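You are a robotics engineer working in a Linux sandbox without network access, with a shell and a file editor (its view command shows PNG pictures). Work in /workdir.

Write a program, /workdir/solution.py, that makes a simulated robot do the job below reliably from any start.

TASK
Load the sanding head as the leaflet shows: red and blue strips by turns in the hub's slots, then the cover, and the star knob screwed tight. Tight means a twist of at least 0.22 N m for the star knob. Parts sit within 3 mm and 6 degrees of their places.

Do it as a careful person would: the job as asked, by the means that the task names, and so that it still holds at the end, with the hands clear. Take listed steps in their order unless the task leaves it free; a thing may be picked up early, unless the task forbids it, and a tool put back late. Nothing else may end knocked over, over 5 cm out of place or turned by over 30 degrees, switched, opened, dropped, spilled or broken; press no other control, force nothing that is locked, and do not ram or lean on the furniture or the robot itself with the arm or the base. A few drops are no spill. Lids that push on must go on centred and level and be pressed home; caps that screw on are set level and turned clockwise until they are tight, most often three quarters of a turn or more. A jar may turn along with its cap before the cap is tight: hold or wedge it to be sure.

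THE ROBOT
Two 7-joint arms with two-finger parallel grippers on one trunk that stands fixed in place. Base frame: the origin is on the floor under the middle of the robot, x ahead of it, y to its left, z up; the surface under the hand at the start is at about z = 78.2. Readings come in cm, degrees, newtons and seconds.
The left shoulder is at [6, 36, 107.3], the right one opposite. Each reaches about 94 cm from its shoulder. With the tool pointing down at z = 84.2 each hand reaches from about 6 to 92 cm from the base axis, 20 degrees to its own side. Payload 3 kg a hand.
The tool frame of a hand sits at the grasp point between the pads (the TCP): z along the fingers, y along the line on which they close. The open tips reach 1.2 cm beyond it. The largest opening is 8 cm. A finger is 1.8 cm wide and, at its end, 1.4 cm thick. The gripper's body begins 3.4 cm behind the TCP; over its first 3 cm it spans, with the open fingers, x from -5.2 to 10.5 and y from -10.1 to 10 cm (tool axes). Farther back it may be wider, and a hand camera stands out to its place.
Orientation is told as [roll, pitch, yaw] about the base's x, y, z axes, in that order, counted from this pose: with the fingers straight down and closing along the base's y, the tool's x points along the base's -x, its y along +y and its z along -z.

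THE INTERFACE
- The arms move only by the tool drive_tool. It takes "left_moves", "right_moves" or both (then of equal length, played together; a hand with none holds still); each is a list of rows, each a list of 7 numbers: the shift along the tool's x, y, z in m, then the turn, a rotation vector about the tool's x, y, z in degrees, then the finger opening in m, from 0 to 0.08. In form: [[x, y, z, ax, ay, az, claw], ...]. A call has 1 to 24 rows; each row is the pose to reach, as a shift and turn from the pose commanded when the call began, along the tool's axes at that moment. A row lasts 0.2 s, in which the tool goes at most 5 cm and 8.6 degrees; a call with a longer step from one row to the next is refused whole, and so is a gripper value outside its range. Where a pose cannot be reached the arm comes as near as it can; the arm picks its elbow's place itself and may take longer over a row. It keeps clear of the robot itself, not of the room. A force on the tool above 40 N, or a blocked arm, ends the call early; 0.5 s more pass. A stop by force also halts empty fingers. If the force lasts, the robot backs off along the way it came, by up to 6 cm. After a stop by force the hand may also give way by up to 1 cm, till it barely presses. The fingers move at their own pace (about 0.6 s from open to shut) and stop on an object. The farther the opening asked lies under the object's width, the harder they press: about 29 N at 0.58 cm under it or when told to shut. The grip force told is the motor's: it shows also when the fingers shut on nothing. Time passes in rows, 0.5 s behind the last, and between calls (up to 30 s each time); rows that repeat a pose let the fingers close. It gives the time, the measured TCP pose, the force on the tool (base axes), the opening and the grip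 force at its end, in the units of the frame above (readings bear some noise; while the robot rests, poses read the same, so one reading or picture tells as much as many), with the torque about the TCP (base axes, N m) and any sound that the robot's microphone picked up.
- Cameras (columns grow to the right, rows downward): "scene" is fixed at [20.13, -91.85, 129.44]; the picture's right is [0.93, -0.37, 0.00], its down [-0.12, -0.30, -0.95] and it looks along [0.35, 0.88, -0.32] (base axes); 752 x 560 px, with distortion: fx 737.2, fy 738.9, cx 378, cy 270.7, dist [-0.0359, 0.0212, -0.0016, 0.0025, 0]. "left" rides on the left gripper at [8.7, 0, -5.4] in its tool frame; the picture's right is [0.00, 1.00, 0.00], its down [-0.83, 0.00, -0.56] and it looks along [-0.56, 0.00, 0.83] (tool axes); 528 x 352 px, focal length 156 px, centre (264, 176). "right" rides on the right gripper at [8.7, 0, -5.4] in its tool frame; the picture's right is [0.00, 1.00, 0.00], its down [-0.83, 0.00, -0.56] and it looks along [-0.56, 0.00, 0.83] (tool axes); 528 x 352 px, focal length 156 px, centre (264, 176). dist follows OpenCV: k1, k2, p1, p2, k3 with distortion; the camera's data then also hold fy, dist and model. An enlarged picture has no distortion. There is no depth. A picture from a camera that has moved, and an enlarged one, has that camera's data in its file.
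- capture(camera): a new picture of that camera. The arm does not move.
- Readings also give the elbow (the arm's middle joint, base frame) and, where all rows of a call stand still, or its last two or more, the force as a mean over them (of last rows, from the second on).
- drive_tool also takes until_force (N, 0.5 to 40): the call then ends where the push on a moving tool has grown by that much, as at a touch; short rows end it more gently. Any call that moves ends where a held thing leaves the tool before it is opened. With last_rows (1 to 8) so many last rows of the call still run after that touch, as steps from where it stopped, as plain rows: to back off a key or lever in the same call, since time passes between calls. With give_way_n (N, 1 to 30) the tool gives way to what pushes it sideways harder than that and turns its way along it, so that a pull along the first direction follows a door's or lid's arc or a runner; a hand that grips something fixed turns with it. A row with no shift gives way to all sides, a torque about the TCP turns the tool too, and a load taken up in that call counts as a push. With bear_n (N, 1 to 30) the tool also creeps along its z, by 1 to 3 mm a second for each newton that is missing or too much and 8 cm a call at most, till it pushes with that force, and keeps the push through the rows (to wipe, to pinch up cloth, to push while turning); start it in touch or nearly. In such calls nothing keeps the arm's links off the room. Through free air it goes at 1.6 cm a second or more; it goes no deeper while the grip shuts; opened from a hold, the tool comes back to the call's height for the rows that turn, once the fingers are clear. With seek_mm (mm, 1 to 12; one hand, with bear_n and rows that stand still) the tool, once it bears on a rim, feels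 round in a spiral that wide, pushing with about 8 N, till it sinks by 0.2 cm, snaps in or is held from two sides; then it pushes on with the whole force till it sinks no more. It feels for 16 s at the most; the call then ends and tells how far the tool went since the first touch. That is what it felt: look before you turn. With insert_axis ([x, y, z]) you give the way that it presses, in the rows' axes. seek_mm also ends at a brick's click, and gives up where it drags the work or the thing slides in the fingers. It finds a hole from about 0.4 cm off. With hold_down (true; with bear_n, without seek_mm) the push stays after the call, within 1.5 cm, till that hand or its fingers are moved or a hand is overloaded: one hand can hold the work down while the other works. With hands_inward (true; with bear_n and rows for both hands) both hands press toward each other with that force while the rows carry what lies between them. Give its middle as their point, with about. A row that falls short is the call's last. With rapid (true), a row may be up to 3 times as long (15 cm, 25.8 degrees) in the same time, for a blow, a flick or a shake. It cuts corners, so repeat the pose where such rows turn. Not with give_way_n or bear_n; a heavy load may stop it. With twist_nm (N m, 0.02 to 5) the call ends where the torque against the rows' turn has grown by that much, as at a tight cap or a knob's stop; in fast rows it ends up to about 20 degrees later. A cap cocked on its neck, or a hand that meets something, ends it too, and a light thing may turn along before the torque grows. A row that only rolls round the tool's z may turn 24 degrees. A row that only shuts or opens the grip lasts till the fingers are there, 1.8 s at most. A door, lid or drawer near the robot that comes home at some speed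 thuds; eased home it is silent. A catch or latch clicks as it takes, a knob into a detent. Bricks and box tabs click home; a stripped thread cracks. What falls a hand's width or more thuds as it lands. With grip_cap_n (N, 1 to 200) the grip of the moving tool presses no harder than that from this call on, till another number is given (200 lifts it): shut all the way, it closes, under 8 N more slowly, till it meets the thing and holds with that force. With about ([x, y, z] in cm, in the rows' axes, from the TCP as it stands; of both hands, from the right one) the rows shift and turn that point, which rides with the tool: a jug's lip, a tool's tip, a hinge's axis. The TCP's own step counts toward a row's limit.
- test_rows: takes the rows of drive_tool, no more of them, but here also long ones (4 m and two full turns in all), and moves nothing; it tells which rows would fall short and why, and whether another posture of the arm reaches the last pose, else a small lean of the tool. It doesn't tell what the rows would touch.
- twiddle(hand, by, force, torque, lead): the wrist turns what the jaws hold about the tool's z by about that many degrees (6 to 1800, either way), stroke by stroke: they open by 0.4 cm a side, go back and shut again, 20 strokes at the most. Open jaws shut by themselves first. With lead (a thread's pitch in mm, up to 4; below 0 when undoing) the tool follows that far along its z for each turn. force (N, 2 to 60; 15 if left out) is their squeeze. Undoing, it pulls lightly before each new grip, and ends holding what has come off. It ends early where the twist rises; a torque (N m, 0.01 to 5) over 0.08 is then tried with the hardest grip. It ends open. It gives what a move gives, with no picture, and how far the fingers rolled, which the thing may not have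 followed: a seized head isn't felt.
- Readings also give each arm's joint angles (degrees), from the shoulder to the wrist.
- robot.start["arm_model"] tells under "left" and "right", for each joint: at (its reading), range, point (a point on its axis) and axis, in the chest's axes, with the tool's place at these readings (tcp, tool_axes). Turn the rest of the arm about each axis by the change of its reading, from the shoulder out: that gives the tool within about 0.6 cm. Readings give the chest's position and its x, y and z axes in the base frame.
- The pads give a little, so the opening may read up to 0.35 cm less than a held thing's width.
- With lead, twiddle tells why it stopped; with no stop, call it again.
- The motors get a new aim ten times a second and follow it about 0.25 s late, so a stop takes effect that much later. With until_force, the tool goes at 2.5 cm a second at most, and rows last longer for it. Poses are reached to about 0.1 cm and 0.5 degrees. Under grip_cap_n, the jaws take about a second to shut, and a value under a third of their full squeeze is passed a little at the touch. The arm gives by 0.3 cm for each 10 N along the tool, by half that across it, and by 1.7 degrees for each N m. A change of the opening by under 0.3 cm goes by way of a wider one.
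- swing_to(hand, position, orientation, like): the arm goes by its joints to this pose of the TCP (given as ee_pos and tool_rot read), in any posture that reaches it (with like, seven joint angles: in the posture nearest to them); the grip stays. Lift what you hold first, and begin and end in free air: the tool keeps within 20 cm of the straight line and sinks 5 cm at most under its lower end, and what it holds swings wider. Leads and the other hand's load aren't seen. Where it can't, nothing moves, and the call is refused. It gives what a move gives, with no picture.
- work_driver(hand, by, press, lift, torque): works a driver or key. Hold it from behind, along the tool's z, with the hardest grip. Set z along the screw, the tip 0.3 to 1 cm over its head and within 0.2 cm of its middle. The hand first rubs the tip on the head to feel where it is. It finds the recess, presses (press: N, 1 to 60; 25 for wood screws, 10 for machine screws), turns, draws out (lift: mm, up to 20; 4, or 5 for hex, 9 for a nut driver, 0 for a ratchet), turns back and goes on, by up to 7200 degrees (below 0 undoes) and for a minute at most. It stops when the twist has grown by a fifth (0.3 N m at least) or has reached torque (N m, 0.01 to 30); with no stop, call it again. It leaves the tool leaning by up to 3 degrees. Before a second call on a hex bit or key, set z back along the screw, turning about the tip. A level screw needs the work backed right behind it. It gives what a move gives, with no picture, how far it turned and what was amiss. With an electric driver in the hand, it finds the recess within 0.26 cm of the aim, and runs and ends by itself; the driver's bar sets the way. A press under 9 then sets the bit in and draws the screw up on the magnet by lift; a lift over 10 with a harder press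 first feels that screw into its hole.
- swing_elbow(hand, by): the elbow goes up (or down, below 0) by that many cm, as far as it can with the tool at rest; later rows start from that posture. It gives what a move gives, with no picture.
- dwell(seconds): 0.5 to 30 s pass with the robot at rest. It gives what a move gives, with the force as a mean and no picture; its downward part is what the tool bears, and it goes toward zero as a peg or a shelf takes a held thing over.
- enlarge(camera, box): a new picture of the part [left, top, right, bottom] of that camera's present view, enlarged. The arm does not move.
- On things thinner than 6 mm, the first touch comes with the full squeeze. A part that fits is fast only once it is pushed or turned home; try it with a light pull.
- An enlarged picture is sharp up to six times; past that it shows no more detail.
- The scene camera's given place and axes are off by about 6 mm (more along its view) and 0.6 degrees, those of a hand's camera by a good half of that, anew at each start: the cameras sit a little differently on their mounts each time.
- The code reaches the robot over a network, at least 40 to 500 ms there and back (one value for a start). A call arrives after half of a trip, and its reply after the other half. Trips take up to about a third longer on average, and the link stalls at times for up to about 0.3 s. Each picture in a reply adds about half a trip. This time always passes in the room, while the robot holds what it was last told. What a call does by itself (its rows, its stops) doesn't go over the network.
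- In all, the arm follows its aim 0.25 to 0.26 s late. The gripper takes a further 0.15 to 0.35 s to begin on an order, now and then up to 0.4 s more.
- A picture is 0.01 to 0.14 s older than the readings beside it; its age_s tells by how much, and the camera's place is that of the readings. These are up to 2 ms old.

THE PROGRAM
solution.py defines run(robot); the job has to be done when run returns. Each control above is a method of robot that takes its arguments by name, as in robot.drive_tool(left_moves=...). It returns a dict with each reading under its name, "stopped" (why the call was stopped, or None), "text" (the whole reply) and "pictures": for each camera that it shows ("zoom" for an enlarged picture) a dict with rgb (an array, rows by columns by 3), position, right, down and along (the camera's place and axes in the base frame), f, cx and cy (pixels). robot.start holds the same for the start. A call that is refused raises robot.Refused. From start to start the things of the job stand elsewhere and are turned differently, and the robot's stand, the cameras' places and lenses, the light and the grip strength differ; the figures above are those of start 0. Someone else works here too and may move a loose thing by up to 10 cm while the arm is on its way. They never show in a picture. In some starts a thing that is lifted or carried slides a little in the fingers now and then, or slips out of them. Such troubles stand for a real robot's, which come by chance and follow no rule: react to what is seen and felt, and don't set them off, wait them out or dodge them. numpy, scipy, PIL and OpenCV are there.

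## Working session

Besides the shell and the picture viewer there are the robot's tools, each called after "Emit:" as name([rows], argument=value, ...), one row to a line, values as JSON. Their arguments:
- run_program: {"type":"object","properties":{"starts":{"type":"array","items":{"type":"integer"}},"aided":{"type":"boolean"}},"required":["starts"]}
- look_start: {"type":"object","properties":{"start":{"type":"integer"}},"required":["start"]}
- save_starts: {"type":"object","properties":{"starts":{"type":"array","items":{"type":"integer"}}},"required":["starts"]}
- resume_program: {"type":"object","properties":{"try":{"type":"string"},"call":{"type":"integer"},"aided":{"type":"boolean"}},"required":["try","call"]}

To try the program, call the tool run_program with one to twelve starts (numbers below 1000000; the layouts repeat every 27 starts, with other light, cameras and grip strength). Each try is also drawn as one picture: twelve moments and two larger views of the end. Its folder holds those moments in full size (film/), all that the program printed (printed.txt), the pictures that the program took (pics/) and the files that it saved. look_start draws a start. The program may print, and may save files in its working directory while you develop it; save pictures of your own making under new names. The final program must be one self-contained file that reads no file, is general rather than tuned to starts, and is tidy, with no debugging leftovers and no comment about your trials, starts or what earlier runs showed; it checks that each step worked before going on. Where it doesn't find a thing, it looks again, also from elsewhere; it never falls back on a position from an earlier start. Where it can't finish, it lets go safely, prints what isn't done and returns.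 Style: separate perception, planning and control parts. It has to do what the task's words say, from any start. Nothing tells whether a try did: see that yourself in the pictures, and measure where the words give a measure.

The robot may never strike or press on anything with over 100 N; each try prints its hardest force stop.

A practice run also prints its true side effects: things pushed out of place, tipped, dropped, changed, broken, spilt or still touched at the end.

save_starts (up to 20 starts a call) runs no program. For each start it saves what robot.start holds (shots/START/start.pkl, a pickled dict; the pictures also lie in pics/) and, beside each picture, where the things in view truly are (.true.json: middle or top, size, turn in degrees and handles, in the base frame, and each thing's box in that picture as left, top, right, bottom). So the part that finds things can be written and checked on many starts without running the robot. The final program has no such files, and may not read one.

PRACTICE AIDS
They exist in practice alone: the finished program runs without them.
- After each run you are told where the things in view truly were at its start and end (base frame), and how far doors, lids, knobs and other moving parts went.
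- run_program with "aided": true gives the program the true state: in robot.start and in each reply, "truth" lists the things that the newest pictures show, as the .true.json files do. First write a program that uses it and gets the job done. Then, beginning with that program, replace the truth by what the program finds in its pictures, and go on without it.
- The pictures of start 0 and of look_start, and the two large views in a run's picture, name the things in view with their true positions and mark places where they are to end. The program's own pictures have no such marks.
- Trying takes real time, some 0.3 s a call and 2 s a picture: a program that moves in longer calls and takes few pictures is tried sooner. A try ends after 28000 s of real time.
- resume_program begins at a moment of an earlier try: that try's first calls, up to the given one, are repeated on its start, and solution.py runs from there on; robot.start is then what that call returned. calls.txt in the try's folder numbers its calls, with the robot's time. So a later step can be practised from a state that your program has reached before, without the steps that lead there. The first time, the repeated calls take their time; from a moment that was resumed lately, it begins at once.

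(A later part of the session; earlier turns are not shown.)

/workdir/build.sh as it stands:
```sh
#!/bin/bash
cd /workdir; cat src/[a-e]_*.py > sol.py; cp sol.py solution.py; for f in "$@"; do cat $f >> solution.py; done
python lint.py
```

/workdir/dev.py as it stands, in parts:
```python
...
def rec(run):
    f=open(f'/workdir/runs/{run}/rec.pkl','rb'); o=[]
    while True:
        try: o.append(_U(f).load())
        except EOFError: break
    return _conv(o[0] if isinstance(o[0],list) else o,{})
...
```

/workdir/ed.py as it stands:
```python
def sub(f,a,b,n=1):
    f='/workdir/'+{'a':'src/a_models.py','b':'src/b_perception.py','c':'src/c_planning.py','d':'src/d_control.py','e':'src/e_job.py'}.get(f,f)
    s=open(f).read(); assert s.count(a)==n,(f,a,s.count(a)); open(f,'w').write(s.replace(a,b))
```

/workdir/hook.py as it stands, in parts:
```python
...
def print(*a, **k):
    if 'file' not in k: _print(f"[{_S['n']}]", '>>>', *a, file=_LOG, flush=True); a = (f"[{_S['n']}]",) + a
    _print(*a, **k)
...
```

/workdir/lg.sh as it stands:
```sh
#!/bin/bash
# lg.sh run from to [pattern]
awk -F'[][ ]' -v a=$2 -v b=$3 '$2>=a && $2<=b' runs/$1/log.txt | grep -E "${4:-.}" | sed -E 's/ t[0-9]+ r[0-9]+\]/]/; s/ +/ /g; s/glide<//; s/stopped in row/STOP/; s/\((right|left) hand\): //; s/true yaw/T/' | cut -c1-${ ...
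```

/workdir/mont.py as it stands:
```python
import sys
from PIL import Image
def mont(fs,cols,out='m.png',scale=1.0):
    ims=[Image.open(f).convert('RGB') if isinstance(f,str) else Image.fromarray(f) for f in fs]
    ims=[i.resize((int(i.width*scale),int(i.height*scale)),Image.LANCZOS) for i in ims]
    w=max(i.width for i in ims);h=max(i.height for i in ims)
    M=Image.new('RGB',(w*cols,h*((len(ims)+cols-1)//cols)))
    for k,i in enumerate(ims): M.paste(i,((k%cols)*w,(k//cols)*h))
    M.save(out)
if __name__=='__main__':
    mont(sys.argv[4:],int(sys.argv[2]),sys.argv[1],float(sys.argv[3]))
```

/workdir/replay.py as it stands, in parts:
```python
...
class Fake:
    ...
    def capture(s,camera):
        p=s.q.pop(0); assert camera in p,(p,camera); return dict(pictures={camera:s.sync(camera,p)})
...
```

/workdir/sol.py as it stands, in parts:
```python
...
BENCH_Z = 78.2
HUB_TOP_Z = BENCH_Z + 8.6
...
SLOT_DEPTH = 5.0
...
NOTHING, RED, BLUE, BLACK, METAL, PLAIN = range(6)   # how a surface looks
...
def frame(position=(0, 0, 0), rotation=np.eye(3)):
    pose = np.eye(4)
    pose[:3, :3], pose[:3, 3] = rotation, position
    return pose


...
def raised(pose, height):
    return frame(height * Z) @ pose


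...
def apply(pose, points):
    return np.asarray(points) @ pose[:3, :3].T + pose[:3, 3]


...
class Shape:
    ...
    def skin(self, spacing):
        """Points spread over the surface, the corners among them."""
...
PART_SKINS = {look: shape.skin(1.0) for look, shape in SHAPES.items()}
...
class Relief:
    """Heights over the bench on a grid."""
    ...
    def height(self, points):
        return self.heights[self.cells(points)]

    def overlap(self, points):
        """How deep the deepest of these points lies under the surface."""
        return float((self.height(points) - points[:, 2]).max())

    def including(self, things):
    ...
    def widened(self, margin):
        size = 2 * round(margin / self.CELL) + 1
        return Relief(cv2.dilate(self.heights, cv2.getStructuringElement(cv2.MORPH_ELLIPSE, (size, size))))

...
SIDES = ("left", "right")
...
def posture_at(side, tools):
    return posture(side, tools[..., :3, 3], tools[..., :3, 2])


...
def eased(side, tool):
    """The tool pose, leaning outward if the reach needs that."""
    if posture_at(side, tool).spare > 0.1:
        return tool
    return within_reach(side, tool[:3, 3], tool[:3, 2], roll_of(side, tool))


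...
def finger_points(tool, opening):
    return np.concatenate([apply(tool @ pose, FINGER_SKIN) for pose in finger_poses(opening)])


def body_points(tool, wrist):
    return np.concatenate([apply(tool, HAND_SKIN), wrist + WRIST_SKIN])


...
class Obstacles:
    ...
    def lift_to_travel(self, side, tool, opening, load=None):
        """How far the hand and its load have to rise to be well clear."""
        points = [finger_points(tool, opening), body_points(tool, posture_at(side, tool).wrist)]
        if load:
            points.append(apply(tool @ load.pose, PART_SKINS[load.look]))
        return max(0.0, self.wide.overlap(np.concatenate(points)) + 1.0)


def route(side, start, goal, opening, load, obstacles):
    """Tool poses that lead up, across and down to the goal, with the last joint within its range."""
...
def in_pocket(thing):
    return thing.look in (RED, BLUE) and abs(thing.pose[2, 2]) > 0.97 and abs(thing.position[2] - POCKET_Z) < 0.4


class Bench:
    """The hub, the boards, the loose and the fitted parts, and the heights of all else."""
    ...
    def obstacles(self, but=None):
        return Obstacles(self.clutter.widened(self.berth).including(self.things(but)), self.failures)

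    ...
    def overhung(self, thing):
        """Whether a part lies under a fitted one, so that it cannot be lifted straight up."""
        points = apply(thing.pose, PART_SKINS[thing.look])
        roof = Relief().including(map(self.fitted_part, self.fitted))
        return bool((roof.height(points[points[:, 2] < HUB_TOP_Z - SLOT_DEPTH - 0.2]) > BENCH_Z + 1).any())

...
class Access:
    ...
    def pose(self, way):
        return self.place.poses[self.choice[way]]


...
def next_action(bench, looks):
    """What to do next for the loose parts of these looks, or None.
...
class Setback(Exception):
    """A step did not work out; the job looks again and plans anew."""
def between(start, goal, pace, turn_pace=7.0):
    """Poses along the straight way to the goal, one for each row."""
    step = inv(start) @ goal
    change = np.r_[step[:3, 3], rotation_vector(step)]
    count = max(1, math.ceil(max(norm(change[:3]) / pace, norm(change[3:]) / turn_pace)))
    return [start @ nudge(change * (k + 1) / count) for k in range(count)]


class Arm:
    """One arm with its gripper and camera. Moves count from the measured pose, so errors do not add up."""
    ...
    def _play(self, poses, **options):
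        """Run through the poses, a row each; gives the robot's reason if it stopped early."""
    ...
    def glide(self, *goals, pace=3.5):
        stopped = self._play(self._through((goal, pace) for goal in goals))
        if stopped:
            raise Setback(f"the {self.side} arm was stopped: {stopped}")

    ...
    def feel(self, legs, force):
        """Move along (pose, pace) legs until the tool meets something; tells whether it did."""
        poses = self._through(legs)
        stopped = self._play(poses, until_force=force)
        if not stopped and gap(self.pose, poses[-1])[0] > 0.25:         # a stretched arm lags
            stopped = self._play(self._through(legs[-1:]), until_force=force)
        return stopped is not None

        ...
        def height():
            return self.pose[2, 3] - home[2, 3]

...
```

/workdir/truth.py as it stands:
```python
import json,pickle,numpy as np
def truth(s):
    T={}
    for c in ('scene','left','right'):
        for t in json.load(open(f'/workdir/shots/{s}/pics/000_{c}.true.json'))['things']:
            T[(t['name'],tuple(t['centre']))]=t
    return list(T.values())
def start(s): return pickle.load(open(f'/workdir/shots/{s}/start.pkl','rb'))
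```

Emit:
run_program(starts=[7,12,10,14,22,25], aided=true)

```text
start 7: the program ran to its end; ended at 1423 s after 590 calls; force stops 1, the hardest at 40 N; side effects: none; picture: runs/041_start7/film.png
truly, at the start (base frame, cm): red sanding strip middle [60.4, 11.6, 81.6], turned -92.0 degrees; blue sanding strip middle [65.0, 11.4, 81.6], turned -92.0 degrees; red sanding strip middle [74.2, 11.0, 81.6], turned -92.0 degrees; blue sanding strip middle [69.6, 11.2, 81.6], turned -92.0 degrees; red sanding strip middle [61.8, -19.1, 81.6], turned -92.0 degrees; blue sanding strip middle [78.8, 10.8, 81.6], turned -92.0 degrees; red sanding strip middle [66.4, -19.3, 81.6], turned -92.0 degrees; blue sanding strip middle [57.2, -19.0, 81.6], turned -92.0 degrees; red sanding strip middle [71.0, -19.5, 81.6], turned -92.0 degrees; blue sanding strip middle [75.6, -19.6, 81.6], turned -92.0 degrees; hub cover middle [63.1, 20.7, 79.9], turned 90.0 degrees; star knob middle [58.6, -35.6, 79.7], turned 137.0 degrees; rough wooden holder middle [63.5, 37.0, 81.4], turned -160.0 degrees; parts board middle [69.8, 15.7, 79.3], turned -92.0 degrees; rough wooden holder middle [72.0, 39.0, 81.4], turned -162.0 degrees; parts board middle [66.3, -23.8, 79.3], turned -92.0 degrees
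truly, at the end (base frame, cm): red sanding strip middle [64.5, -0.8, 84.2], turned 126.0 degrees; blue sanding strip middle [70.7, -9.5, 84.2], turned -54.0 degrees; red sanding strip middle [70.8, -0.9, 84.2], turned 54.0 degrees; blue sanding strip middle [62.6, -3.5, 84.2], turned 162.0 degrees; red sanding strip middle [62.5, -6.7, 84.2], turned -162.0 degrees; blue sanding strip middle [72.6, -3.5, 84.2], turned 18.0 degrees; red sanding strip middle [67.6, -10.4, 84.2], turned -90.0 degrees; blue sanding strip middle [64.5, -9.4, 84.2], turned -126.0 degrees; red sanding strip middle [72.6, -6.8, 84.2], turned -18.0 degrees; blue sanding strip middle [67.7, 0.2, 84.2], turned 90.0 degrees; hub cover middle [67.6, -5.1, 87.6], turned 69.0 degrees; star knob middle [67.6, -5.1, 89.7], turned -5.0 degrees; rough wooden holder middle [63.5, 37.0, 81.4], turned -160.0 degrees; speed dial middle [68.9, -51.8, 80.7], turned to 90.0 degrees (shut 0.0, open 180.0); rough wooden holder middle [70.0, 54.0, 81.4], turned -110.0 degrees; hand brush middle [67.0, 73.0, 82.1], turned -82.0 degrees
truly, parts that move: grinder switch slides from 0 (shut) to 12 (open) mm: -0 at the start, -0 to -0 on the way, -0 at the end; speed dial turns from 0 (shut) to 180 (open) degrees: 90 at the start, 90 to 90 on the way, 90 at the end
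[63] DROP red strip [ 61.88 -18.3   90.3 ]
[68] Setback: the red strip slipped out of the fingers.
[165] DROP blue strip [ 63.46 -10.62  90.2 ]
[170] Setback: the blue strip slipped out of the fingers.
[280] DROP cover [63.27 20.65 91.25]
[285] Setback: the cover slipped out of the fingers.
[308] Setback: the cover slipped out of the fingers.
[353] Setback: the right arm was stopped: stopped in row 9 (right hand): the held thing left the tool; the commanded pose is now the measured one.
[385] SHOVE 12 [-1.55  1.03  0.  ] 9
[398] Setback: the fingers did not close on the star knob.
[449] Setback: the left arm was stopped: stopped in row 15 (left hand): the force on the tool passed its limit at 40 N (the readings are from after the stop); the commanded pose is now the measured one.
[590] Done: all parts are home, and the star knob is tightened to 0.69 N m.
[590] calls 590 robot s 1422.6 real s 2565 cpu 151 MB 317

start 12: the program ran to its end; ended at 1512 s after 644 calls; force stops 0; side effects: none; picture: runs/041_start12/film.png
truly, at the start (base frame, cm): red sanding strip middle [60.9, 25.2, 81.6], turned -90.0 degrees; blue sanding strip middle [65.5, 25.2, 81.6], turned -90.0 degrees; red sanding strip middle [74.7, 25.3, 81.6], turned -90.0 degrees; blue sanding strip middle [70.1, 25.3, 81.6], turned -90.0 degrees; red sanding strip middle [61.9, -6.1, 81.6], turned -92.0 degrees; blue sanding strip middle [79.3, 25.3, 81.6], turned -90.0 degrees; red sanding strip middle [66.5, -6.2, 81.6], turned -92.0 degrees; blue sanding strip middle [57.3, -5.9, 81.6], turned -92.0 degrees; red sanding strip middle [71.0, -6.4, 81.6], turned -92.0 degrees; blue sanding strip middle [75.6, -6.6, 81.6], turned -92.0 degrees; hub cover middle [72.0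, 38.2, 79.9], turned -53.0 degrees; star knob middle [59.1, -18.0, 80.4], turned -48.0 degrees; parts board middle [66.3, -10.7, 79.3], turned -92.0 degrees; parts board middle [70.1, 29.8, 79.3], turned -90.0 degrees; slotted hub middle [67.5, 10.0, 83.8], turned -90.0 degrees; grinder switch middle [79.8, -34.6, 85.0], slid to -0.0 (shut 0.0, open 1.2)
truly, at the end (base frame, cm): red sanding strip middle [70.4, 9.3, 84.2], turned 17.0 degrees; blue sanding strip middle [62.3, 12.1, 84.2], turned 125.0 degrees; red sanding strip middle [65.4, 13.1, 84.2], turned 89.0 degrees; blue sanding strip middle [60.3, 6.2, 84.2], turned -163.0 degrees; red sanding strip middle [62.2, 3.6, 84.2], turned -127.0 degrees; blue sanding strip middle [68.5, 12.0, 84.2], turned 53.0 degrees; red sanding strip middle [68.4, 3.4, 84.2], turned -55.0 degrees; blue sanding strip middle [65.3, 2.5, 84.2], turned -91.0 degrees; red sanding strip middle [60.3, 9.5, 84.2], turned 161.0 degrees; blue sanding strip middle [70.4, 6.0, 84.2], turned -19.0 degrees; hub cover middle [65.3, 7.7, 87.6], turned -78.0 degrees; star knob middle [65.4, 7.8, 89.7], turned 50.0 degrees; rough wooden holder middle [63.5, 52.0, 81.4], turned -160.0 degrees; rough wooden holder middle [72.0, 54.0, 81.4], turned -162.0 degrees; speed dial middle [68.9, -36.8, 80.7], turned to 90.0 degrees (shut 0.0, open 180.0); rough wooden holder middle [70.0, 69.0, 81.4], turned -110.0 degrees
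truly, parts that move: grinder switch slides from 0 (shut) to 12 (open) mm: -0 at the start, -0 to -0 on the way, -0 at the end; speed dial turns from 0 (shut) to 180 (open) degrees: 90 at the start, 90 to 90 on the way, 90 at the end
[115] DROP red strip [71.99  3.66 90.15]
[120] Setback: the red strip slipped out of the fingers.
[200] DROP blue strip [64.67 21.13 90.3 ]
[205] Setback: the blue strip slipped out of the fingers.
[287] Setback: the hub is not where it was.
[319] REFOUND hub [65.48  7.95 86.8 ] yaw -54.9 tilt 0.0  | err [0.08 0.05 3.  ] true yaw -55.0 tilt 0
[428] Setback: the left arm was stopped: stopped in row 9 (left hand): the held thing left the tool; the commanded pose is now the measured one.
[435] DROP star knob [65.37  7.85 91.46]
[440] Setback: the star knob slipped out of the fingers.
[475] SHOVE 12 [-3.59  2.6   0.  ] 7
[488] Setback: the fingers did not close on the star knob.
[644] Done: all parts are home, and the star knob is tightened to 0.47 N m.
[644] calls 644 robot s 1511.5 real s 2563 cpu 160 MB 322

start 10: the program ran to its end; ended at 1692 s after 640 calls; force stops 0; side effects: none; picture: runs/041_start10/film.png
truly, at the start (base frame, cm): red sanding strip middle [60.5, 9.4, 81.6], turned -92.0 degrees; blue sanding strip middle [65.1, 9.3, 81.6], turned -92.0 degrees; red sanding strip middle [74.3, 9.0, 81.6], turned -92.0 degrees; blue sanding strip middle [69.7, 9.2, 81.6], turned -92.0 degrees; red sanding strip middle [65.4, -21.5, 81.6], turned -91.0 degrees; blue sanding strip middle [78.9, 8.9, 81.6], turned -92.0 degrees; red sanding strip middle [70.0, -21.6, 81.6], turned -91.0 degrees; blue sanding strip middle [60.8, -21.5, 81.6], turned -91.0 degrees; red sanding strip middle [74.6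, -21.7, 81.6], turned -91.0 degrees; blue sanding strip middle [79.2, -21.7, 81.6], turned -91.0 degrees; hub cover middle [63.1, 23.3, 79.9], turned 75.0 degrees; star knob middle [72.5, -35.4, 80.4], turned 120.0 degrees; parts board middle [69.9, -26.1, 79.3], turned -91.0 degrees; grinder switch middle [79.8, -49.6, 85.0], slid to -0.0 (shut 0.0, open 1.2); rough wooden holder middle [87.5, -28.1, 84.1], turned -82.0 degrees; angle grinder middle [76.4, -48.8, 81.6], turned -4.0 degrees
truly, at the end (base frame, cm): red sanding strip middle [64.7, -0.7, 84.2], turned 124.0 degrees; blue sanding strip middle [70.6, -9.6, 84.2], turned -56.0 degrees; red sanding strip middle [70.9, -1.0, 84.2], turned 52.0 degrees; blue sanding strip middle [62.7, -3.4, 84.2], turned 160.0 degrees; red sanding strip middle [62.6, -6.6, 84.2], turned -164.0 degrees; blue sanding strip middle [72.7, -3.7, 84.2], turned 16.0 degrees; red sanding strip middle [67.5, -10.4, 84.2], turned -92.0 degrees; blue sanding strip middle [64.4, -9.3, 84.2], turned -128.0 degrees; red sanding strip middle [72.6, -6.9, 84.2], turned -20.0 degrees; blue sanding strip middle [67.9, 0.2, 84.2], turned 88.0 degrees; hub cover middle [67.7, -5.2, 87.6], turned 68.0 degrees; star knob middle [67.7, -5.1, 89.7], turned 67.0 degrees; rough wooden holder middle [63.5, 37.0, 81.4], turned -160.0 degrees; speed dial middle [68.9, -51.8, 80.7], turned to 90.0 degrees (shut 0.0, open 180.0); rough wooden holder middle [70.0, 54.0, 81.4], turned -110.0 degrees; rough wooden holder middle [72.0, 39.0, 81.4], turned -162.0 degrees
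truly, parts that move: grinder switch slides from 0 (shut) to 12 (open) mm: -0 at the start, -0 to -0 on the way, -0 at the end; speed dial turns from 0 (shut) to 180 (open) degrees: 90 at the start, 90 to 90 on the way, 90 at the end; sanding pad turns from 0 (shut) to 360 (open) degrees: -0 at the start, -0 to -0 on the way, -0 at the end
[87] DROP red strip [60.35  9.48 90.26]
[92] Setback: the red strip slipped out of the fingers.
[122] Setback: the red strip slipped out of the fingers.
[123] Setback: the right arm was stopped: stopped in row 1 (right hand): the held thing left the tool; the commanded pose is now the measured one.
[180] DROP red strip [ 73.34 -12.02  90.22]
[185] Setback: the red strip slipped out of the fingers.
[328] Setback: the right arm was stopped: stopped in row 8 (right hand): the held thing left the tool; the commanded pose is now the measured one.
[334] DROP star knob [ 72.43 -35.42  88.79]
[339] Setback: the star knob slipped out of the fingers.
[385] SHOVE 12 [-0.57 -1.67  0.  ] -13
[399] Setback: the fingers did not close on the star knob.
[640] Done: all parts are home, and the star knob is tightened to 0.64 N m.
[640] calls 640 robot s 1691.5 real s 2893 cpu 167 MB 318

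start 14: the program ran to its end; ended at 2064 s after 897 calls; force stops 0; side effects: none; picture: runs/041_start14/film.png
truly, at the start (base frame, cm): red sanding strip middle [67.0, 25.9, 81.6], turned -91.0 degrees; blue sanding strip middle [71.6, 25.8, 81.6], turned -91.0 degrees; red sanding strip middle [80.8, 25.6, 81.6], turned -91.0 degrees; blue sanding strip middle [76.2, 25.7, 81.6], turned -91.0 degrees; red sanding strip middle [69.9, -5.5, 81.6], turned -90.0 degrees; blue sanding strip middle [85.4, 25.5, 81.6], turned -91.0 degrees; red sanding strip middle [74.5, -5.5, 81.6], turned -90.0 degrees; blue sanding strip middle [65.3, -5.5, 81.6], turned -90.0 degrees; red sanding strip middle [79.1, -5.5, 81.6], turned -90.0 degrees; blue sanding strip middle [83.7, -5.5, 81.6], turned -90.0 degrees; hub cover middle [79.1, 35.9, 79.9], turned 22.0 degrees; star knob middle [81.7, -24.7, 79.5], turned -88.0 degrees; parts board middle [74.5, -10.0, 79.3], turned -90.0 degrees; rough wooden holder middle [68.5, 52.0, 81.4], turned -160.0 degrees; slotted hub middle [72.5, 10.0, 83.8], turned -90.0 degrees; parts board middle [76.3, 30.2, 79.3], turned -91.0 degrees
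truly, at the end (base frame, cm): red sanding strip middle [69.3, 14.3, 84.2], turned 125.0 degrees; blue sanding strip middle [67.4, 11.7, 84.2], turned 161.0 degrees; red sanding strip middle [75.6, 14.2, 84.2], turned 53.0 degrees; blue sanding strip middle [77.4, 11.6, 84.3], turned 20.0 degrees; red sanding strip middle [77.3, 8.1, 84.3], turned -23.0 degrees; blue sanding strip middle [72.4, 15.3, 84.2], turned 89.0 degrees; red sanding strip middle [72.2, 4.7, 84.2], turned -91.0 degrees; blue sanding strip middle [69.1, 5.7, 84.2], turned -127.0 degrees; red sanding strip middle [67.3, 8.4, 84.2], turned -163.0 degrees; blue sanding strip middle [75.3, 5.6, 84.2], turned -55.0 degrees; hub cover middle [72.3, 10.0, 87.6], turned 2.0 degrees; star knob middle [89.9, -0.3, 79.5], turned -151.0 degrees; rough wooden holder middle [68.5, 52.0, 81.4], turned -160.0 degrees; rough wooden holder middle [77.0, 54.0, 81.4], turned -162.0 degrees; speed dial middle [73.9, -36.8, 80.7], turned to 90.0 degrees (shut 0.0, open 180.0); rough wooden holder middle [75.0, 69.0, 81.4], turned -110.0 degrees
truly, parts that move: grinder switch slides from 0 (shut) to 12 (open) mm: -0 at the start, -0 to -0 on the way, -0 at the end; speed dial turns from 0 (shut) to 180 (open) degrees: 90 at the start, 90 to 90 on the way, 90 at the end; sanding pad turns from 0 (shut) to 360 (open) degrees: -0 at the start, -0 to -0 on the way, -0 at the end; spindle lock button slides from 0 (shut) to 4 (open) mm: -0 at the start, -0 to -0 on the way, -0 at the end
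[126] DROP red strip [78.41 -4.79 90.51]
[131] Setback: the red strip slipped out of the fingers.
[197] DROP blue strip [68.03 13.51 90.07]
[202] Setback: the blue strip slipped out of the fingers.
[274] Setback: the cover is not where it was.
[298] DROP cover [74.71 33.23 88.11]
[303] Setback: the cover slipped out of the fingers.
[344] Setback: the left arm was stopped: stopped in row 9 (left hand): the held thing left the tool; the commanded pose is now the measured one.
[389] SHOVE 12 [4.41 0.03 0.  ] -16
[402] Setback: the fingers did not close on the star knob.
[896] Giving up: no way was found to go on.
[897] Not done: star knob.
[897] calls 897 robot s 2064.4 real s 3158 cpu 197 MB 318

start 22: the program ran to its end; ended at 1341 s after 489 calls; force stops 0; side effects: none; picture: runs/041_start22/film.png
truly, at the start (base frame, cm): red sanding strip middle [58.9, 10.5, 81.6], turned -85.0 degrees; blue sanding strip middle [63.5, 10.9, 81.6], turned -85.0 degrees; red sanding strip middle [72.7, 11.7, 81.6], turned -85.0 degrees; blue sanding strip middle [68.1, 11.3, 81.6], turned -85.0 degrees; red sanding strip middle [63.2, -19.8, 81.6], turned -87.0 degrees; blue sanding strip middle [77.2, 12.0, 81.6], turned -85.0 degrees; red sanding strip middle [67.8, -19.6, 81.6], turned -87.0 degrees; blue sanding strip middle [58.6, -20.1, 81.6], turned -87.0 degrees; red sanding strip middle [72.4, -19.4, 81.6], turned -87.0 degrees; blue sanding strip middle [77.0, -19.2, 81.6], turned -87.0 degrees; hub cover middle [63.8, 20.7, 79.9], turned 108.0 degrees; star knob middle [63.7, -39.6, 79.5], turned -97.0 degrees; parts board middle [68.0, -24.1, 79.3], turned -87.0 degrees; parts board middle [67.7, 15.7, 79.3], turned -85.0 degrees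; rough wooden holder middle [63.5, 37.0, 81.4], turned -160.0 degrees; slotted hub middle [67.5, -5.0, 83.8], turned -90.0 degrees
truly, at the end (base frame, cm): red sanding strip middle [64.8, -0.9, 84.2], turned 122.0 degrees; blue sanding strip middle [62.6, -3.5, 84.2], turned 158.0 degrees; red sanding strip middle [71.0, -1.3, 84.2], turned 51.0 degrees; blue sanding strip middle [72.7, -4.1, 84.2], turned 15.0 degrees; red sanding strip middle [62.5, -6.8, 84.2], turned -165.0 degrees; blue sanding strip middle [67.9, -0.1, 84.2], turned 87.0 degrees; red sanding strip middle [67.3, -10.7, 84.2], turned -93.0 degrees; blue sanding strip middle [64.2, -9.5, 84.2], turned -129.0 degrees; red sanding strip middle [72.5, -7.4, 84.2], turned -22.0 degrees; blue sanding strip middle [70.4, -9.9, 84.2], turned -58.0 degrees; hub cover middle [67.6, -5.5, 87.6], turned 83.0 degrees; star knob middle [67.6, -5.4, 89.7], turned -127.0 degrees; rough wooden holder middle [63.5, 37.0, 81.4], turned -160.0 degrees; speed dial middle [68.9, -51.8, 80.7], turned to 90.0 degrees (shut 0.0, open 180.0); rough wooden holder middle [70.0, 54.0, 81.4], turned -110.0 degrees; rough wooden holder middle [72.0, 39.0, 81.4], turned -162.0 degrees
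truly, parts that move: grinder switch slides from 0 (shut) to 12 (open) mm: -0 at the start, -0 to -0 on the way, -0 at the end; speed dial turns from 0 (shut) to 180 (open) degrees: 90 at the start, 90 to 90 on the way, 90 at the end; sanding pad turns from 0 (shut) to 360 (open) degrees: -0 at the start, -0 to -0 on the way, -0 at the end
[63] DROP red strip [62.42 -6.63 90.32]
[68] Setback: the red strip slipped out of the fingers.
[196] DROP blue strip [68.71  9.21 90.21]
[201] Setback: the blue strip slipped out of the fingers.
[287] DROP cover [67.37 -5.33 91.4 ]
[292] Setback: the cover slipped out of the fingers.
[329] Setback: the right arm was stopped: stopped in row 8 (right hand): the held thing left the tool; the commanded pose is now the measured one.
[358] SHOVE 12 [3.11 1.11 0.  ] -11
[371] Setback: the fingers did not close on the star knob.
[489] Done: all parts are home, and the star knob is tightened to 0.63 N m.
[489] calls 489 robot s 1340.9 real s 2276 cpu 123 MB 315

start 25: the program ran to its end; ended at 1486 s after 560 calls; force stops 0; side effects: none; picture: runs/041_start25/film.png
truly, at the start (base frame, cm): red sanding strip middle [57.7, 15.1, 81.6], turned -91.0 degrees; blue sanding strip middle [62.3, 15.0, 81.6], turned -91.0 degrees; red sanding strip middle [71.5, 14.8, 81.6], turned -91.0 degrees; blue sanding strip middle [66.9, 14.9, 81.6], turned -91.0 degrees; red sanding strip middle [63.1, -15.0, 81.6], turned -88.0 degrees; blue sanding strip middle [76.1, 14.7, 81.6], turned -91.0 degrees; red sanding strip middle [67.7, -14.8, 81.6], turned -88.0 degrees; blue sanding strip middle [58.5, -15.2, 81.6], turned -88.0 degrees; red sanding strip middle [72.2, -14.7, 81.6], turned -88.0 degrees; blue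 sanding strip middle [76.8, -14.5, 81.6], turned -88.0 degrees; hub cover middle [69.3, 26.5, 79.9], turned 81.0 degrees; star knob middle [65.2, -28.8, 80.4], turned 110.0 degrees; parts board middle [67.0, 19.4, 79.3], turned -91.0 degrees; parts board middle [67.8, -19.3, 79.3], turned -88.0 degrees; slotted hub middle [67.5, 0.0, 83.8], turned -90.0 degrees; rough wooden holder middle [63.5, 42.0, 81.4], turned -160.0 degrees
truly, at the end (base frame, cm): red sanding strip middle [72.5, -1.6, 84.2], turned -19.0 degrees; blue sanding strip middle [62.5, 1.8, 84.2], turned 161.0 degrees; red sanding strip middle [70.7, 4.3, 84.2], turned 53.0 degrees; blue sanding strip middle [67.6, 5.4, 84.2], turned 89.0 degrees; red sanding strip middle [62.4, -1.5, 84.2], turned -163.0 degrees; blue sanding strip middle [72.6, 1.6, 84.2], turned 17.0 degrees; red sanding strip middle [67.4, -5.2, 84.2], turned -91.0 degrees; blue sanding strip middle [64.3, -4.2, 84.2], turned -127.0 degrees; red sanding strip middle [64.5, 4.4, 84.2], turned 125.0 degrees; blue sanding strip middle [70.6, -4.3, 84.2], turned -55.0 degrees; hub cover middle [67.5, 0.1, 87.6], turned 123.0 degrees; star knob middle [67.5, 0.1, 89.7], turned 163.0 degrees; rough wooden holder middle [63.5, 42.0, 81.4], turned -160.0 degrees; speed dial middle [68.9, -46.8, 80.7], turned to 90.0 degrees (shut 0.0, open 180.0); rough wooden holder middle [70.0, 59.0, 81.4], turned -110.0 degrees; rough wooden holder middle [72.0, 44.0, 81.4], turned -162.0 degrees
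truly, parts that move: grinder switch slides from 0 (shut) to 12 (open) mm: -0 at the start, -0 to -0 on the way, -0 at the end; speed dial turns from 0 (shut) to 180 (open) degrees: 90 at the start, 90 to 90 on the way, 90 at the end
[88] DROP red strip [72.56 -1.69 90.16]
[93] Setback: the red strip slipped out of the fingers.
[218] DROP blue strip [67.8  12.94 90.26]
[223] Setback: the blue strip slipped out of the fingers.
[318] DROP cover [68.21 11.97 90.99]
[323] Setback: the cover slipped out of the fingers.
[365] Setback: the left arm was stopped: stopped in row 8 (left hand): the held thing left the tool; the commanded pose is now the measured one.
[401] SHOVE 12 [-3.14  2.18  0.  ] 10
[415] Setback: the fingers did not close on the star knob.
[560] Done: all parts are home, and the star knob is tightened to 0.54 N m.
[560] calls 560 robot s 1485.8 real s 2623 cpu 146 MB 311
```

```bash
cd /workdir && W=190 ./lg.sh 041_start7 420 449 'PLAN|>>>'; W=190 ./lg.sh 041_start7 443 451; echo; W=170 ./lg.sh 041_start14 402 897 'PLAN|>>>' | cut -c1-150 | head -30; echo; W=170 ./lg.sh 041_start12 205 287 'PLAN|>>>|track_hub'
```

```text
[446] PLAN #142 DRAG left star [62.62 2.72 79.98] yaw 145.4 tilt 90.6 by [-4.83 1.29 0. ] lean 40 3s
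[449] >>> Setback: the left arm was stopped: STOP 15 the force on the tool passed its limit at 40 N (the readings are from after the stop); the commanded pose is now the measured one.
[449] PLAN #143 DRAG left star [62.62 2.72 79.98] yaw 145.4 tilt 90.6 by [-4.83 1.29 0. ] lean 60 3s
[443] travel<close_views l 21 [59.14, 1.52, 89.35] e w 8.0 F [0.3, 0.2, -0.6] M [0.0, 0.0, -0.02] q7 -62 elb 130 
[445] travel<close_views l 21 [62.9, -0.41, 89.43] e w 8.0 F [-0.3, 0.9, 1.2] M [-0.01, -0.04, 0.0] q7 -168 elb 127 
[446] #138 recognise
[446] #139 recognise star [62.62 2.72 79.98] yaw 145.5 tilt 90.5 (0.86 0.82 0.94) moved 0.11 60.3 | err [ 0.02 -0.08 -0.02] T -34.0 tilt 90
[446] #140 recognise star [62.62 2.72 79.98] yaw 145.4 tilt 90.6 (0.86 0.81 0.94) moved 0.00 0.2 | err [ 0.02 -0.08 -0.02] T -34.0 tilt 90
[446] #141 recognise star [62.62 2.72 79.98] yaw 145.4 tilt 90.6 (0.86 0.82 0.94) moved 0.00 0.0 | err [ 0.02 -0.08 -0.02] T -34.0 tilt 90
[446] PLAN #142 DRAG left star [62.62 2.72 79.98] yaw 145.4 tilt 90.6 by [-4.83 1.29 0. ] lean 40 3s
[447] travel<drag l 24 [62.7, 1.26, 91.67] e w 0.0 F [0.6, 0.7, -0.5] M [0.0, 0.02, -0.01] q7 -56 elb 126 
[448] travel<drag l 24 [62.58, 2.34, 91.65] e w 0.0 F [-0.1, 0.5, 0.4] M [0.01, -0.05, -0.03] q7 23 elb 128 
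[449] travel<drag l 15 [62.57, 2.87, 87.02] e w 0.0 F [0.4, 0.1, 0.4] M [-0.01, -0.02, -0.03] q7 64 elb 127 STOP 15 the force on the to 
[449] >>> Setback: the left arm was stopped: STOP 15 the force on the tool passed its limit at 40 N (the readings are from after the stop); the commanded pose is now the measured one.
[449] PLAN #143 DRAG left star [62.62 2.72 79.98] yaw 145.4 tilt 90.6 by [-4.83 1.29 0. ] lean 60 3s
[450] travel<drag l 3 [62.55, 2.81, 89.1] e w 0.0 F [0.4, 1.1, 0.1] M [0.03, 0.01, 0.0] q7 66 elb 128 
[451] travel<drag l 11 [62.7, 3.31, 85.11] e w 0.0 F [-0.2, -0.3, -0.1] M [-0.02, 0.01, -0.05] q7 44 elb 124 

[402] >>> Setback: the fingers did not close on the star knob.
[471] PLAN #161 none (3,)
[471] PLAN #162 none (3,)
[679] PLAN #261 none (3,)
[679] PLAN #262 none (3,)
[896] PLAN #361 none (3,)
[896] PLAN #362 none (3,)
[896] >>> Giving up: no way was found to go on.
[897] >>> Not done: star knob.
[897] >>> calls 897 robot s 2064.4 real s 3158 cpu 197 MB 318

[205] >>> Setback: the blue strip slipped out of the fingers.
[224] PLAN #66 DRAG right blue [66.45 17.92 79.92] yaw -136.0 tilt 95.7 by [-2.17 1.25 0. ] lean 50 4s
[237] PLAN #71 DRAG left blue [66.53 17.96 79.95] yaw -135.9 tilt 94.9 by [-5. 0. 0.] lean 10 4s
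[251] PLAN #76 right w5.2 c7.0 blue [62.51 17.81 79.25] yaw -139.6 tilt 82.6 -> blue [47.54 0. 80.65] yaw 180.0 tilt 0.0 lean 43/40 spare 2.0/28.1 roll -8/-86 2s
[267] PLAN #80 left w0.7 c0.0 blue [47.54 0. 80.65] yaw 180.0 tilt 0.0 -> 5 lean 0/0 spare 25.9/16.0 roll -86/27 1s
[279] #83 track_hub hub [67.36 9.4 86.8 ] yaw -90.1 tilt 0.0 (0.15 0.17 0.05) moved 0.59 0.1 | err [1.96 1.5 3. ] T -55.0 tilt 0
[279] #84 track_hub+ hub [66.4 9.19 86.8 ] yaw -92.9 tilt 0.0 (0.25 0.26 0.47) moved 0.21 3.0 | err [1. 1.29 3. ] T -55.0 tilt 0
[287] >>> Setback: the hub is not where it was.
```

```bash
cd /workdir && W=150 ./lg.sh 041_start12 225 256 'feel|drag<|open_to|rise|transfer' ; grep "calls\|^ *2[2-5][0-9] " runs/041_start12/calls.txt | head -0; cat > z4.py <<'E'
from dev import *
R=rec('041_start12')
for i,r in enumerate(R[60:85]):
    if r[0]=='fit':
        T=r[-1]; T=T.get('things') if isinstance(T,dict) else T
        h=[(x['centre'],x['yaw']) for x in T if 'slotted' in x['name']]
        print(r[2],h,end='; ')
E
python z4.py; echo; W=150 ./lg.sh 041_start14 402 679 'places|recognise star.*' | grep -E 'places' | cut -c1-200
```

```text
[229] feel<drag r 21 [64.6, 17.84, 83.35] e w 0.01 F [-0.4, 0.9, -0.4] M [-0.02, -0.02, -0.02] q7 -79 elb 112 STOP 3 the force on the to 
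[243] feel<drag l 21 [64.85, 18.93, 81.4] e w 0.0 F [-0.3, 0.0, -0.4] M [-0.01, -0.01, 0.01] q7 108 elb 129 STOP 16 the force on the to 
[244] drag<drag l 23 [59.8, 18.9, 81.14] e w 0.0 F [1.1, 0.2, 3.1] M [0.01, -0.06, -0.02] q7 107 elb 131 
[255] travel<transfer r 24 [54.7, -6.46, 104.25] e w 6.09 F [-0.5, 0.1, 0.0] M [0.01, 0.0, 0.03] q7 -26 elb 138 
[256] travel<transfer r 20 [61.65, 17.34, 85.46] e w 6.09 F [-0.3, -0.1, -0.4] M [0.02, 0.0, -0.02] q7 -48 elb 115 
196 [([67.5, 10.0, 83.8], -90.0)]; 224 [([67.5, 10.0, 83.8], -90.0)]; 224 [([67.5, 10.0, 83.8], -90.0)]; 224 [([67.5, 10.0, 83.8], -90.0)]; 237 [([67.5, 10.0, 83.8], -90.0)]; 237 [([67.5, 10.0, 83.8], -90.0)]; 237 [([67.5, 10.0, 83.8], -90.0)]; 251 [([67.5, 10.0, 83.8], -90.0)]; 251 [([67.5, 10.0, 83.8], -90.0)]; 251 [([67.5, 10.0, 83.8], -90.0)]; 257 [([67.5, 10.0, 83.8], -90.0)]; 263 [([65.4, 7.9, 83.8], -55.0)]; 263 [([65.4, 7.9, 83.8], -55.0)]; 273 [([65.4, 7.9, 83.8], -55.0)]; 279 [([65.4, 7.9, 83.8], -55.0)]; 279 [([65.4, 7.9, 83.8], -55.0)]; 279 [([65.4, 7.9, 83.8], -55.0)]; 
[417] #129 places 3 [(0.41, 89.5, -0.0, 78.8), (0.15, 71.5, 9.0, 87.5), (0.15, 82.5, -39.0, 78.8), (0.13, 93.0, -40.0, 81.7), (0.1, 86.0, -40.0, 78.8)
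[453] #145 places 3 [(0.35, 89.5, -0.0, 78.8), (0.2, 71.0, 15.0, 81.7), (0.18, 83.0, -26.0, 81.7), (0.14, 71.0, 11.0, 87.5), (0.1, 94.0, -40.0, 81.7),
[489] #165 places 3 [(0.37, 89.5, 0.5, 79.6), (0.17, 71.0, 15.0, 81.7), (0.12, 71.5, 11.0, 87.5), (0.11, 85.0, -25.5, 81.7), (0.09, 71.5, 25.5, 79.6),
[523] #181 places 3 [(0.44, 89.0, -0.5, 78.8), (0.17, 71.0, 9.0, 87.5), (0.09, 74.5, -5.0, 79.6), (0.09, 74.0, 6.0, 81.7), (0.09, 65.0, -6.0, 80.6), (
[557] #197 places 3 [(0.33, 70.0, -26.5, 81.7), (0.33, 83.0, -40.0, 79.6), (0.27, 77.5, -40.0, 78.8), (0.22, 84.0, -28.0, 80.6), (0.18, 89.5, 0.5, 78.
[589] #213 places 3 [(0.42, 89.0, -0.5, 79.6), (0.23, 94.0, -40.0, 79.6), (0.22, 86.5, -40.0, 78.8), (0.19, 83.0, -39.0, 78.8), (0.12, 68.5, 7.0, 81.7
[624] #229 places 3 [(0.31, 89.5, 0.5, 79.6), (0.21, 76.5, -26.5, 81.7), (0.17, 82.5, -26.0, 81.7), (0.16, 71.0, 15.0, 81.7), (0.14, 68.5, 13.0, 81.7)
[659] #245 places 3 [(0.41, 89.5, -0.0, 78.8), (0.27, 83.0, -39.5, 78.8), (0.23, 94.0, -40.0, 81.7), (0.19, 71.0, 9.0, 87.5), (0.11, 70.5, 5.5, 81.7),
```

View /workdir/runs/041_start14/film.png

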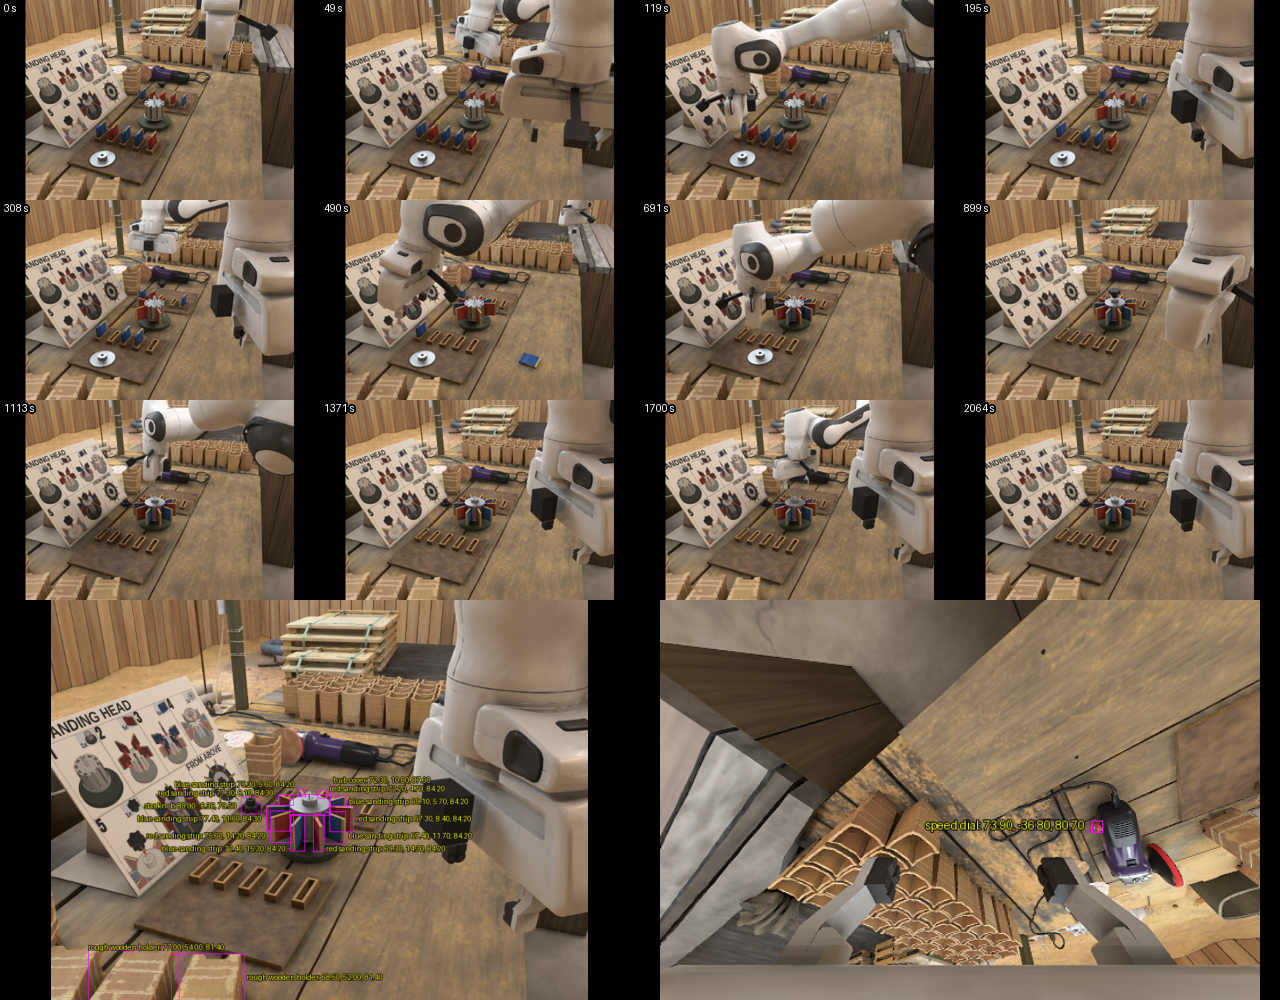

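```bash
cd /workdir && W=170 ./lg.sh 041_start12 257 263 ; cat > z4.py <<'E'
from dev import *
def bench_of(r):
    b=Bench(); vars(b).update(r[3]); return b
R=rec('041_start7'); b=bench_of(R[142]); m=next_action(b,R[142][4]); print(m.side,m.tool,posture_at(m.side,m.tool), b.hub.position)
ob=b.obstacles(but=m.thing)
for h in (0,2,4,6):
    t=raised(m.tool,h); bp=body_points(t,posture_at(m.side,t).wrist); k=(ob.wide.height(bp)-bp[:,2]).argmax()
    print(h,ob.tight.overlap(finger_points(t,0)),ob.near.overlap(bp),ob.wide.overlap(bp),bp[k],apply(inv(t),bp[k]))
R=rec('041_start12'); b=bench_of(R[76]); m=next_action(b,R[76][4]); t=m.start@m.grasp.tool; print(m.side,t,posture_at(m.side,t))
ob=b.obstacles(but=m.thing)
for h in (0,2,4,6):
    t=raised(m.start@m.grasp.tool,h); bp=body_points(t,posture_at(m.side,t).wrist); k=(ob.wide.height(bp)-bp[:,2]).argmax()
    print(h,ob.tight.overlap(finger_points(t,0)),ob.near.overlap(bp),ob.wide.overlap(bp),bp[k],apply(inv(t),bp[k]))
E
python z4.py; grep -E "^ *(449|450)\b" runs/041_start7/calls.txt | cut -c1-400
```

```text
[257] #77 sight blue [62.57 17.85 79.29] yaw -139.6 tilt 82.6 (0.99 0.97 0.93) moved 0.07 0.3 | err [-0.03 0.05 0.09] T -140.0 tilt 97
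[258] feel<close_on<pick r 19 [62.31, 17.82, 80.38] e w 6.1 F [-1.0, -0.3, 0.2] M [-0.05, 0.05, -0.02] q7 -48 elb 110 STOP 19 the force on the t 
[259] open_to<close_on<pick r 1 [62.33, 17.81, 80.38] e w 5.09 F [-0.7, 0.4, -1.5] M [-0.01, 0.01, 0.0] q7 -48 elb 110 
[260] rise<pick r 4 [62.41, 17.82, 82.61] e w 5.09 F [0.3, 0.6, 0.7] M [0.03, 0.0, -0.02] q7 -49 elb 112 
[261] travel<put r 24 [49.61, 1.63, 90.2] e w 5.13 F [0.4, -0.2, -0.8] M [-0.02, -0.01, 0.0] q7 -63 elb 129 
[262] travel<put r 7 [47.58, -1.19, 81.83] e w 5.13 F [-0.2, -0.3, -0.3] M [0.03, 0.0, 0.05] q7 -59 elb 124 
[263] #78 track_held blue [47.67 0.04 81.75] yaw -180.0 tilt 2.6 (0.64 0.64 0.96) moved 0.26 2.8 | err [0.07 0.04 0.05] T -179.0 tilt 167
[263] #79 track_held blue [47.65 0.01 81.71] yaw -179.5 tilt 13.1 (0.94 0.96 0.97) moved 0.14 1.4 | err [0.05 0.01 0.01] T -179.0 tilt 167
left [[ 0.2  -0.97  0.17 62.6 ]
 [-0.74 -0.26 -0.62  2.79]
 [ 0.64  0.   -0.77 83.29]
 [ 0.    0.    0.    1.  ]] Posture(wrist=array([ 51.78,  11.26, 101.1 ]), outward=array([ 0.84,  0.5 , -0.22]), spare=np.float64(19.535568093657226), bend=np.float64(27.33779610802011)) [67.6  -5.13 86.8 ]
0 -3.624176025390625 -3.0439503457391055 -3.0439503457391055 [62.52 10.03 83.54] [-5.2 -1.8 -4.7]
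2 -5.624176025390625 -5.0439503457391055 -5.0439503457391055 [62.52 10.03 85.54] [-5.2 -1.8 -4.7]
4 -7.624176025390625 -7.0439503457391055 -7.0439503457391055 [62.52 10.03 87.54] [-5.2 -1.8 -4.7]
6 -9.624176025390625 -9.043950345739106 -9.043950345739106 [62.52 10.03 89.54] [-5.2 -1.8 -4.7]
right [[ 0.4  -0.75  0.52 62.25]
 [-0.63 -0.64 -0.44 17.77]
 [ 0.67 -0.15 -0.73 80.69]
 [ 0.    0.    0.    1.  ]] Posture(wrist=array([48.2 , 19.06, 98.21]), outward=array([ 0.36,  0.89, -0.28]), spare=np.float64(1.9742087314629657), bend=np.float64(69.01433589191292))
0 6.326862443222026 -1.6661984271401309 -0.42613660986565094 [59.07 24.27 80.93] [-5.2 -1.8 -4.7]
2 4.326862443222026 -3.666198427140131 -2.426136609865651 [59.07 24.27 82.93] [-5.2 -1.8 -4.7]
4 2.3268624432220264 -5.666198427140131 -4.426136609865651 [59.07 24.27 84.93] [-5.2 -1.8 -4.7]
6 0.3268624432220264 -7.666198427140131 -6.426136609865651 [59.07 24.27 86.93] [-5.2 -1.8 -4.7]
449 1075.4 s drive_tool
450 1079.7 s drive_tool
```

```bash
cd /workdir && cat > z4.py <<'E'
from dev import *
def bench_of(r):
    b=Bench(); vars(b).update(r[3]); return b
R=rec('041_start12'); b=bench_of(R[76]); th=[t for t in b.loose if t.look==BLUE and not in_pocket(t)][0]
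roof=Relief().including(map(b.fitted_part,b.fitted))
print(b.overhung(th))
for sp in (1.0,0.5,0.3):
    p=apply(th.pose,th.shape.skin(sp)); print(sp,len(p),(roof.height(p)>80).sum())
m=next_action(b,R[76][4]); print(type(m).__name__, getattr(m,'shift',None))
E
python z4.py
```

```text
False
1.0 99 0
0.5 373 9
0.3 880 20
Move None
```

```bash
cd /workdir && python - <<'E'
from ed import sub
sub('c','''        points = apply(thing.pose, PART_SKINS[thing.look])
        roof = Relief().including(map(self.fitted_part, self.fitted))
        return bool((roof.height(points[points[:, 2] < HUB_TOP_Z - SLOT_DEPTH - 0.2]) > BENCH_Z + 1).any())
''','''        roof = Relief().including(map(self.fitted_part, self.fitted)).widened(0.2)
        tops = Relief().including([thing]).heights[roof.heights > BENCH_Z + 1]
        return bool(((tops > BENCH_Z + 0.1) & (tops < HUB_TOP_Z - SLOT_DEPTH + 0.2)).any())
''')
sub('d','''        """Go up, across and down to a pose; empty fingers take the new opening once they are clear."""
''','''        """Go up, across and down to a pose, feeling the way down where it is narrow.

        Empty fingers take the new opening once they are clear.
        """
''')
sub('d','''        self.glide(*route(self.side, self.pose, goal, max(self.opening, self.width), self.load, obstacles))
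''','''        lift = obstacles.lift_to_travel(self.side, goal, self.width if self.load else self.opening, self.load)
        clear = eased(self.side, raised(goal, lift)) if lift > 0.8 else goal
        self.glide(*route(self.side, self.pose, clear, max(self.opening, self.width), self.load, obstacles))
        if clear is not goal and self.feel([(goal, 0.45)], 5.0):
            raise Setback(f"the {self.side} hand met something on its way down")
''')
E
cat > skid.py <<'E'

def run(robot):
    np.set_printoptions(precision=2, suppress=True)
    side=[s for s in SIDES if 0.5<robot.start[s+'_width']<1][0]
    class A(Arm):
        def __init__(s): s.robot=robot; s.side=side; s._read(robot.start); s.opening=0; s.load=None
        def _read(s,r): Arm._read(s,r); print(s.pose[:3,3],s.width,r[side+'_force'],s.moment)
    a=A(); p=a.pose.copy()
    def T():
        t=robot.capture(camera=side)['truth']; t=t.get('things') if isinstance(t,dict) else t
        print([(x['centre'],x['yaw'],x['tilt']) for x in t if 'cover' in x['name']])
    T()
    for h in (0.15,0.3): a._play([raised(p,h)]*2)
    for d in (1,2,4,6): print(a._play(between(a.pose,frame((-d,0,0.3))@p,0.25)) or '',end='')
    T()
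    for d in (2,4): print(a._play(between(a.pose,frame((-6,d,0.3))@p,0.25)) or '',end='')
    T()
E
./build.sh skid.py
```

```text
(no output)
```

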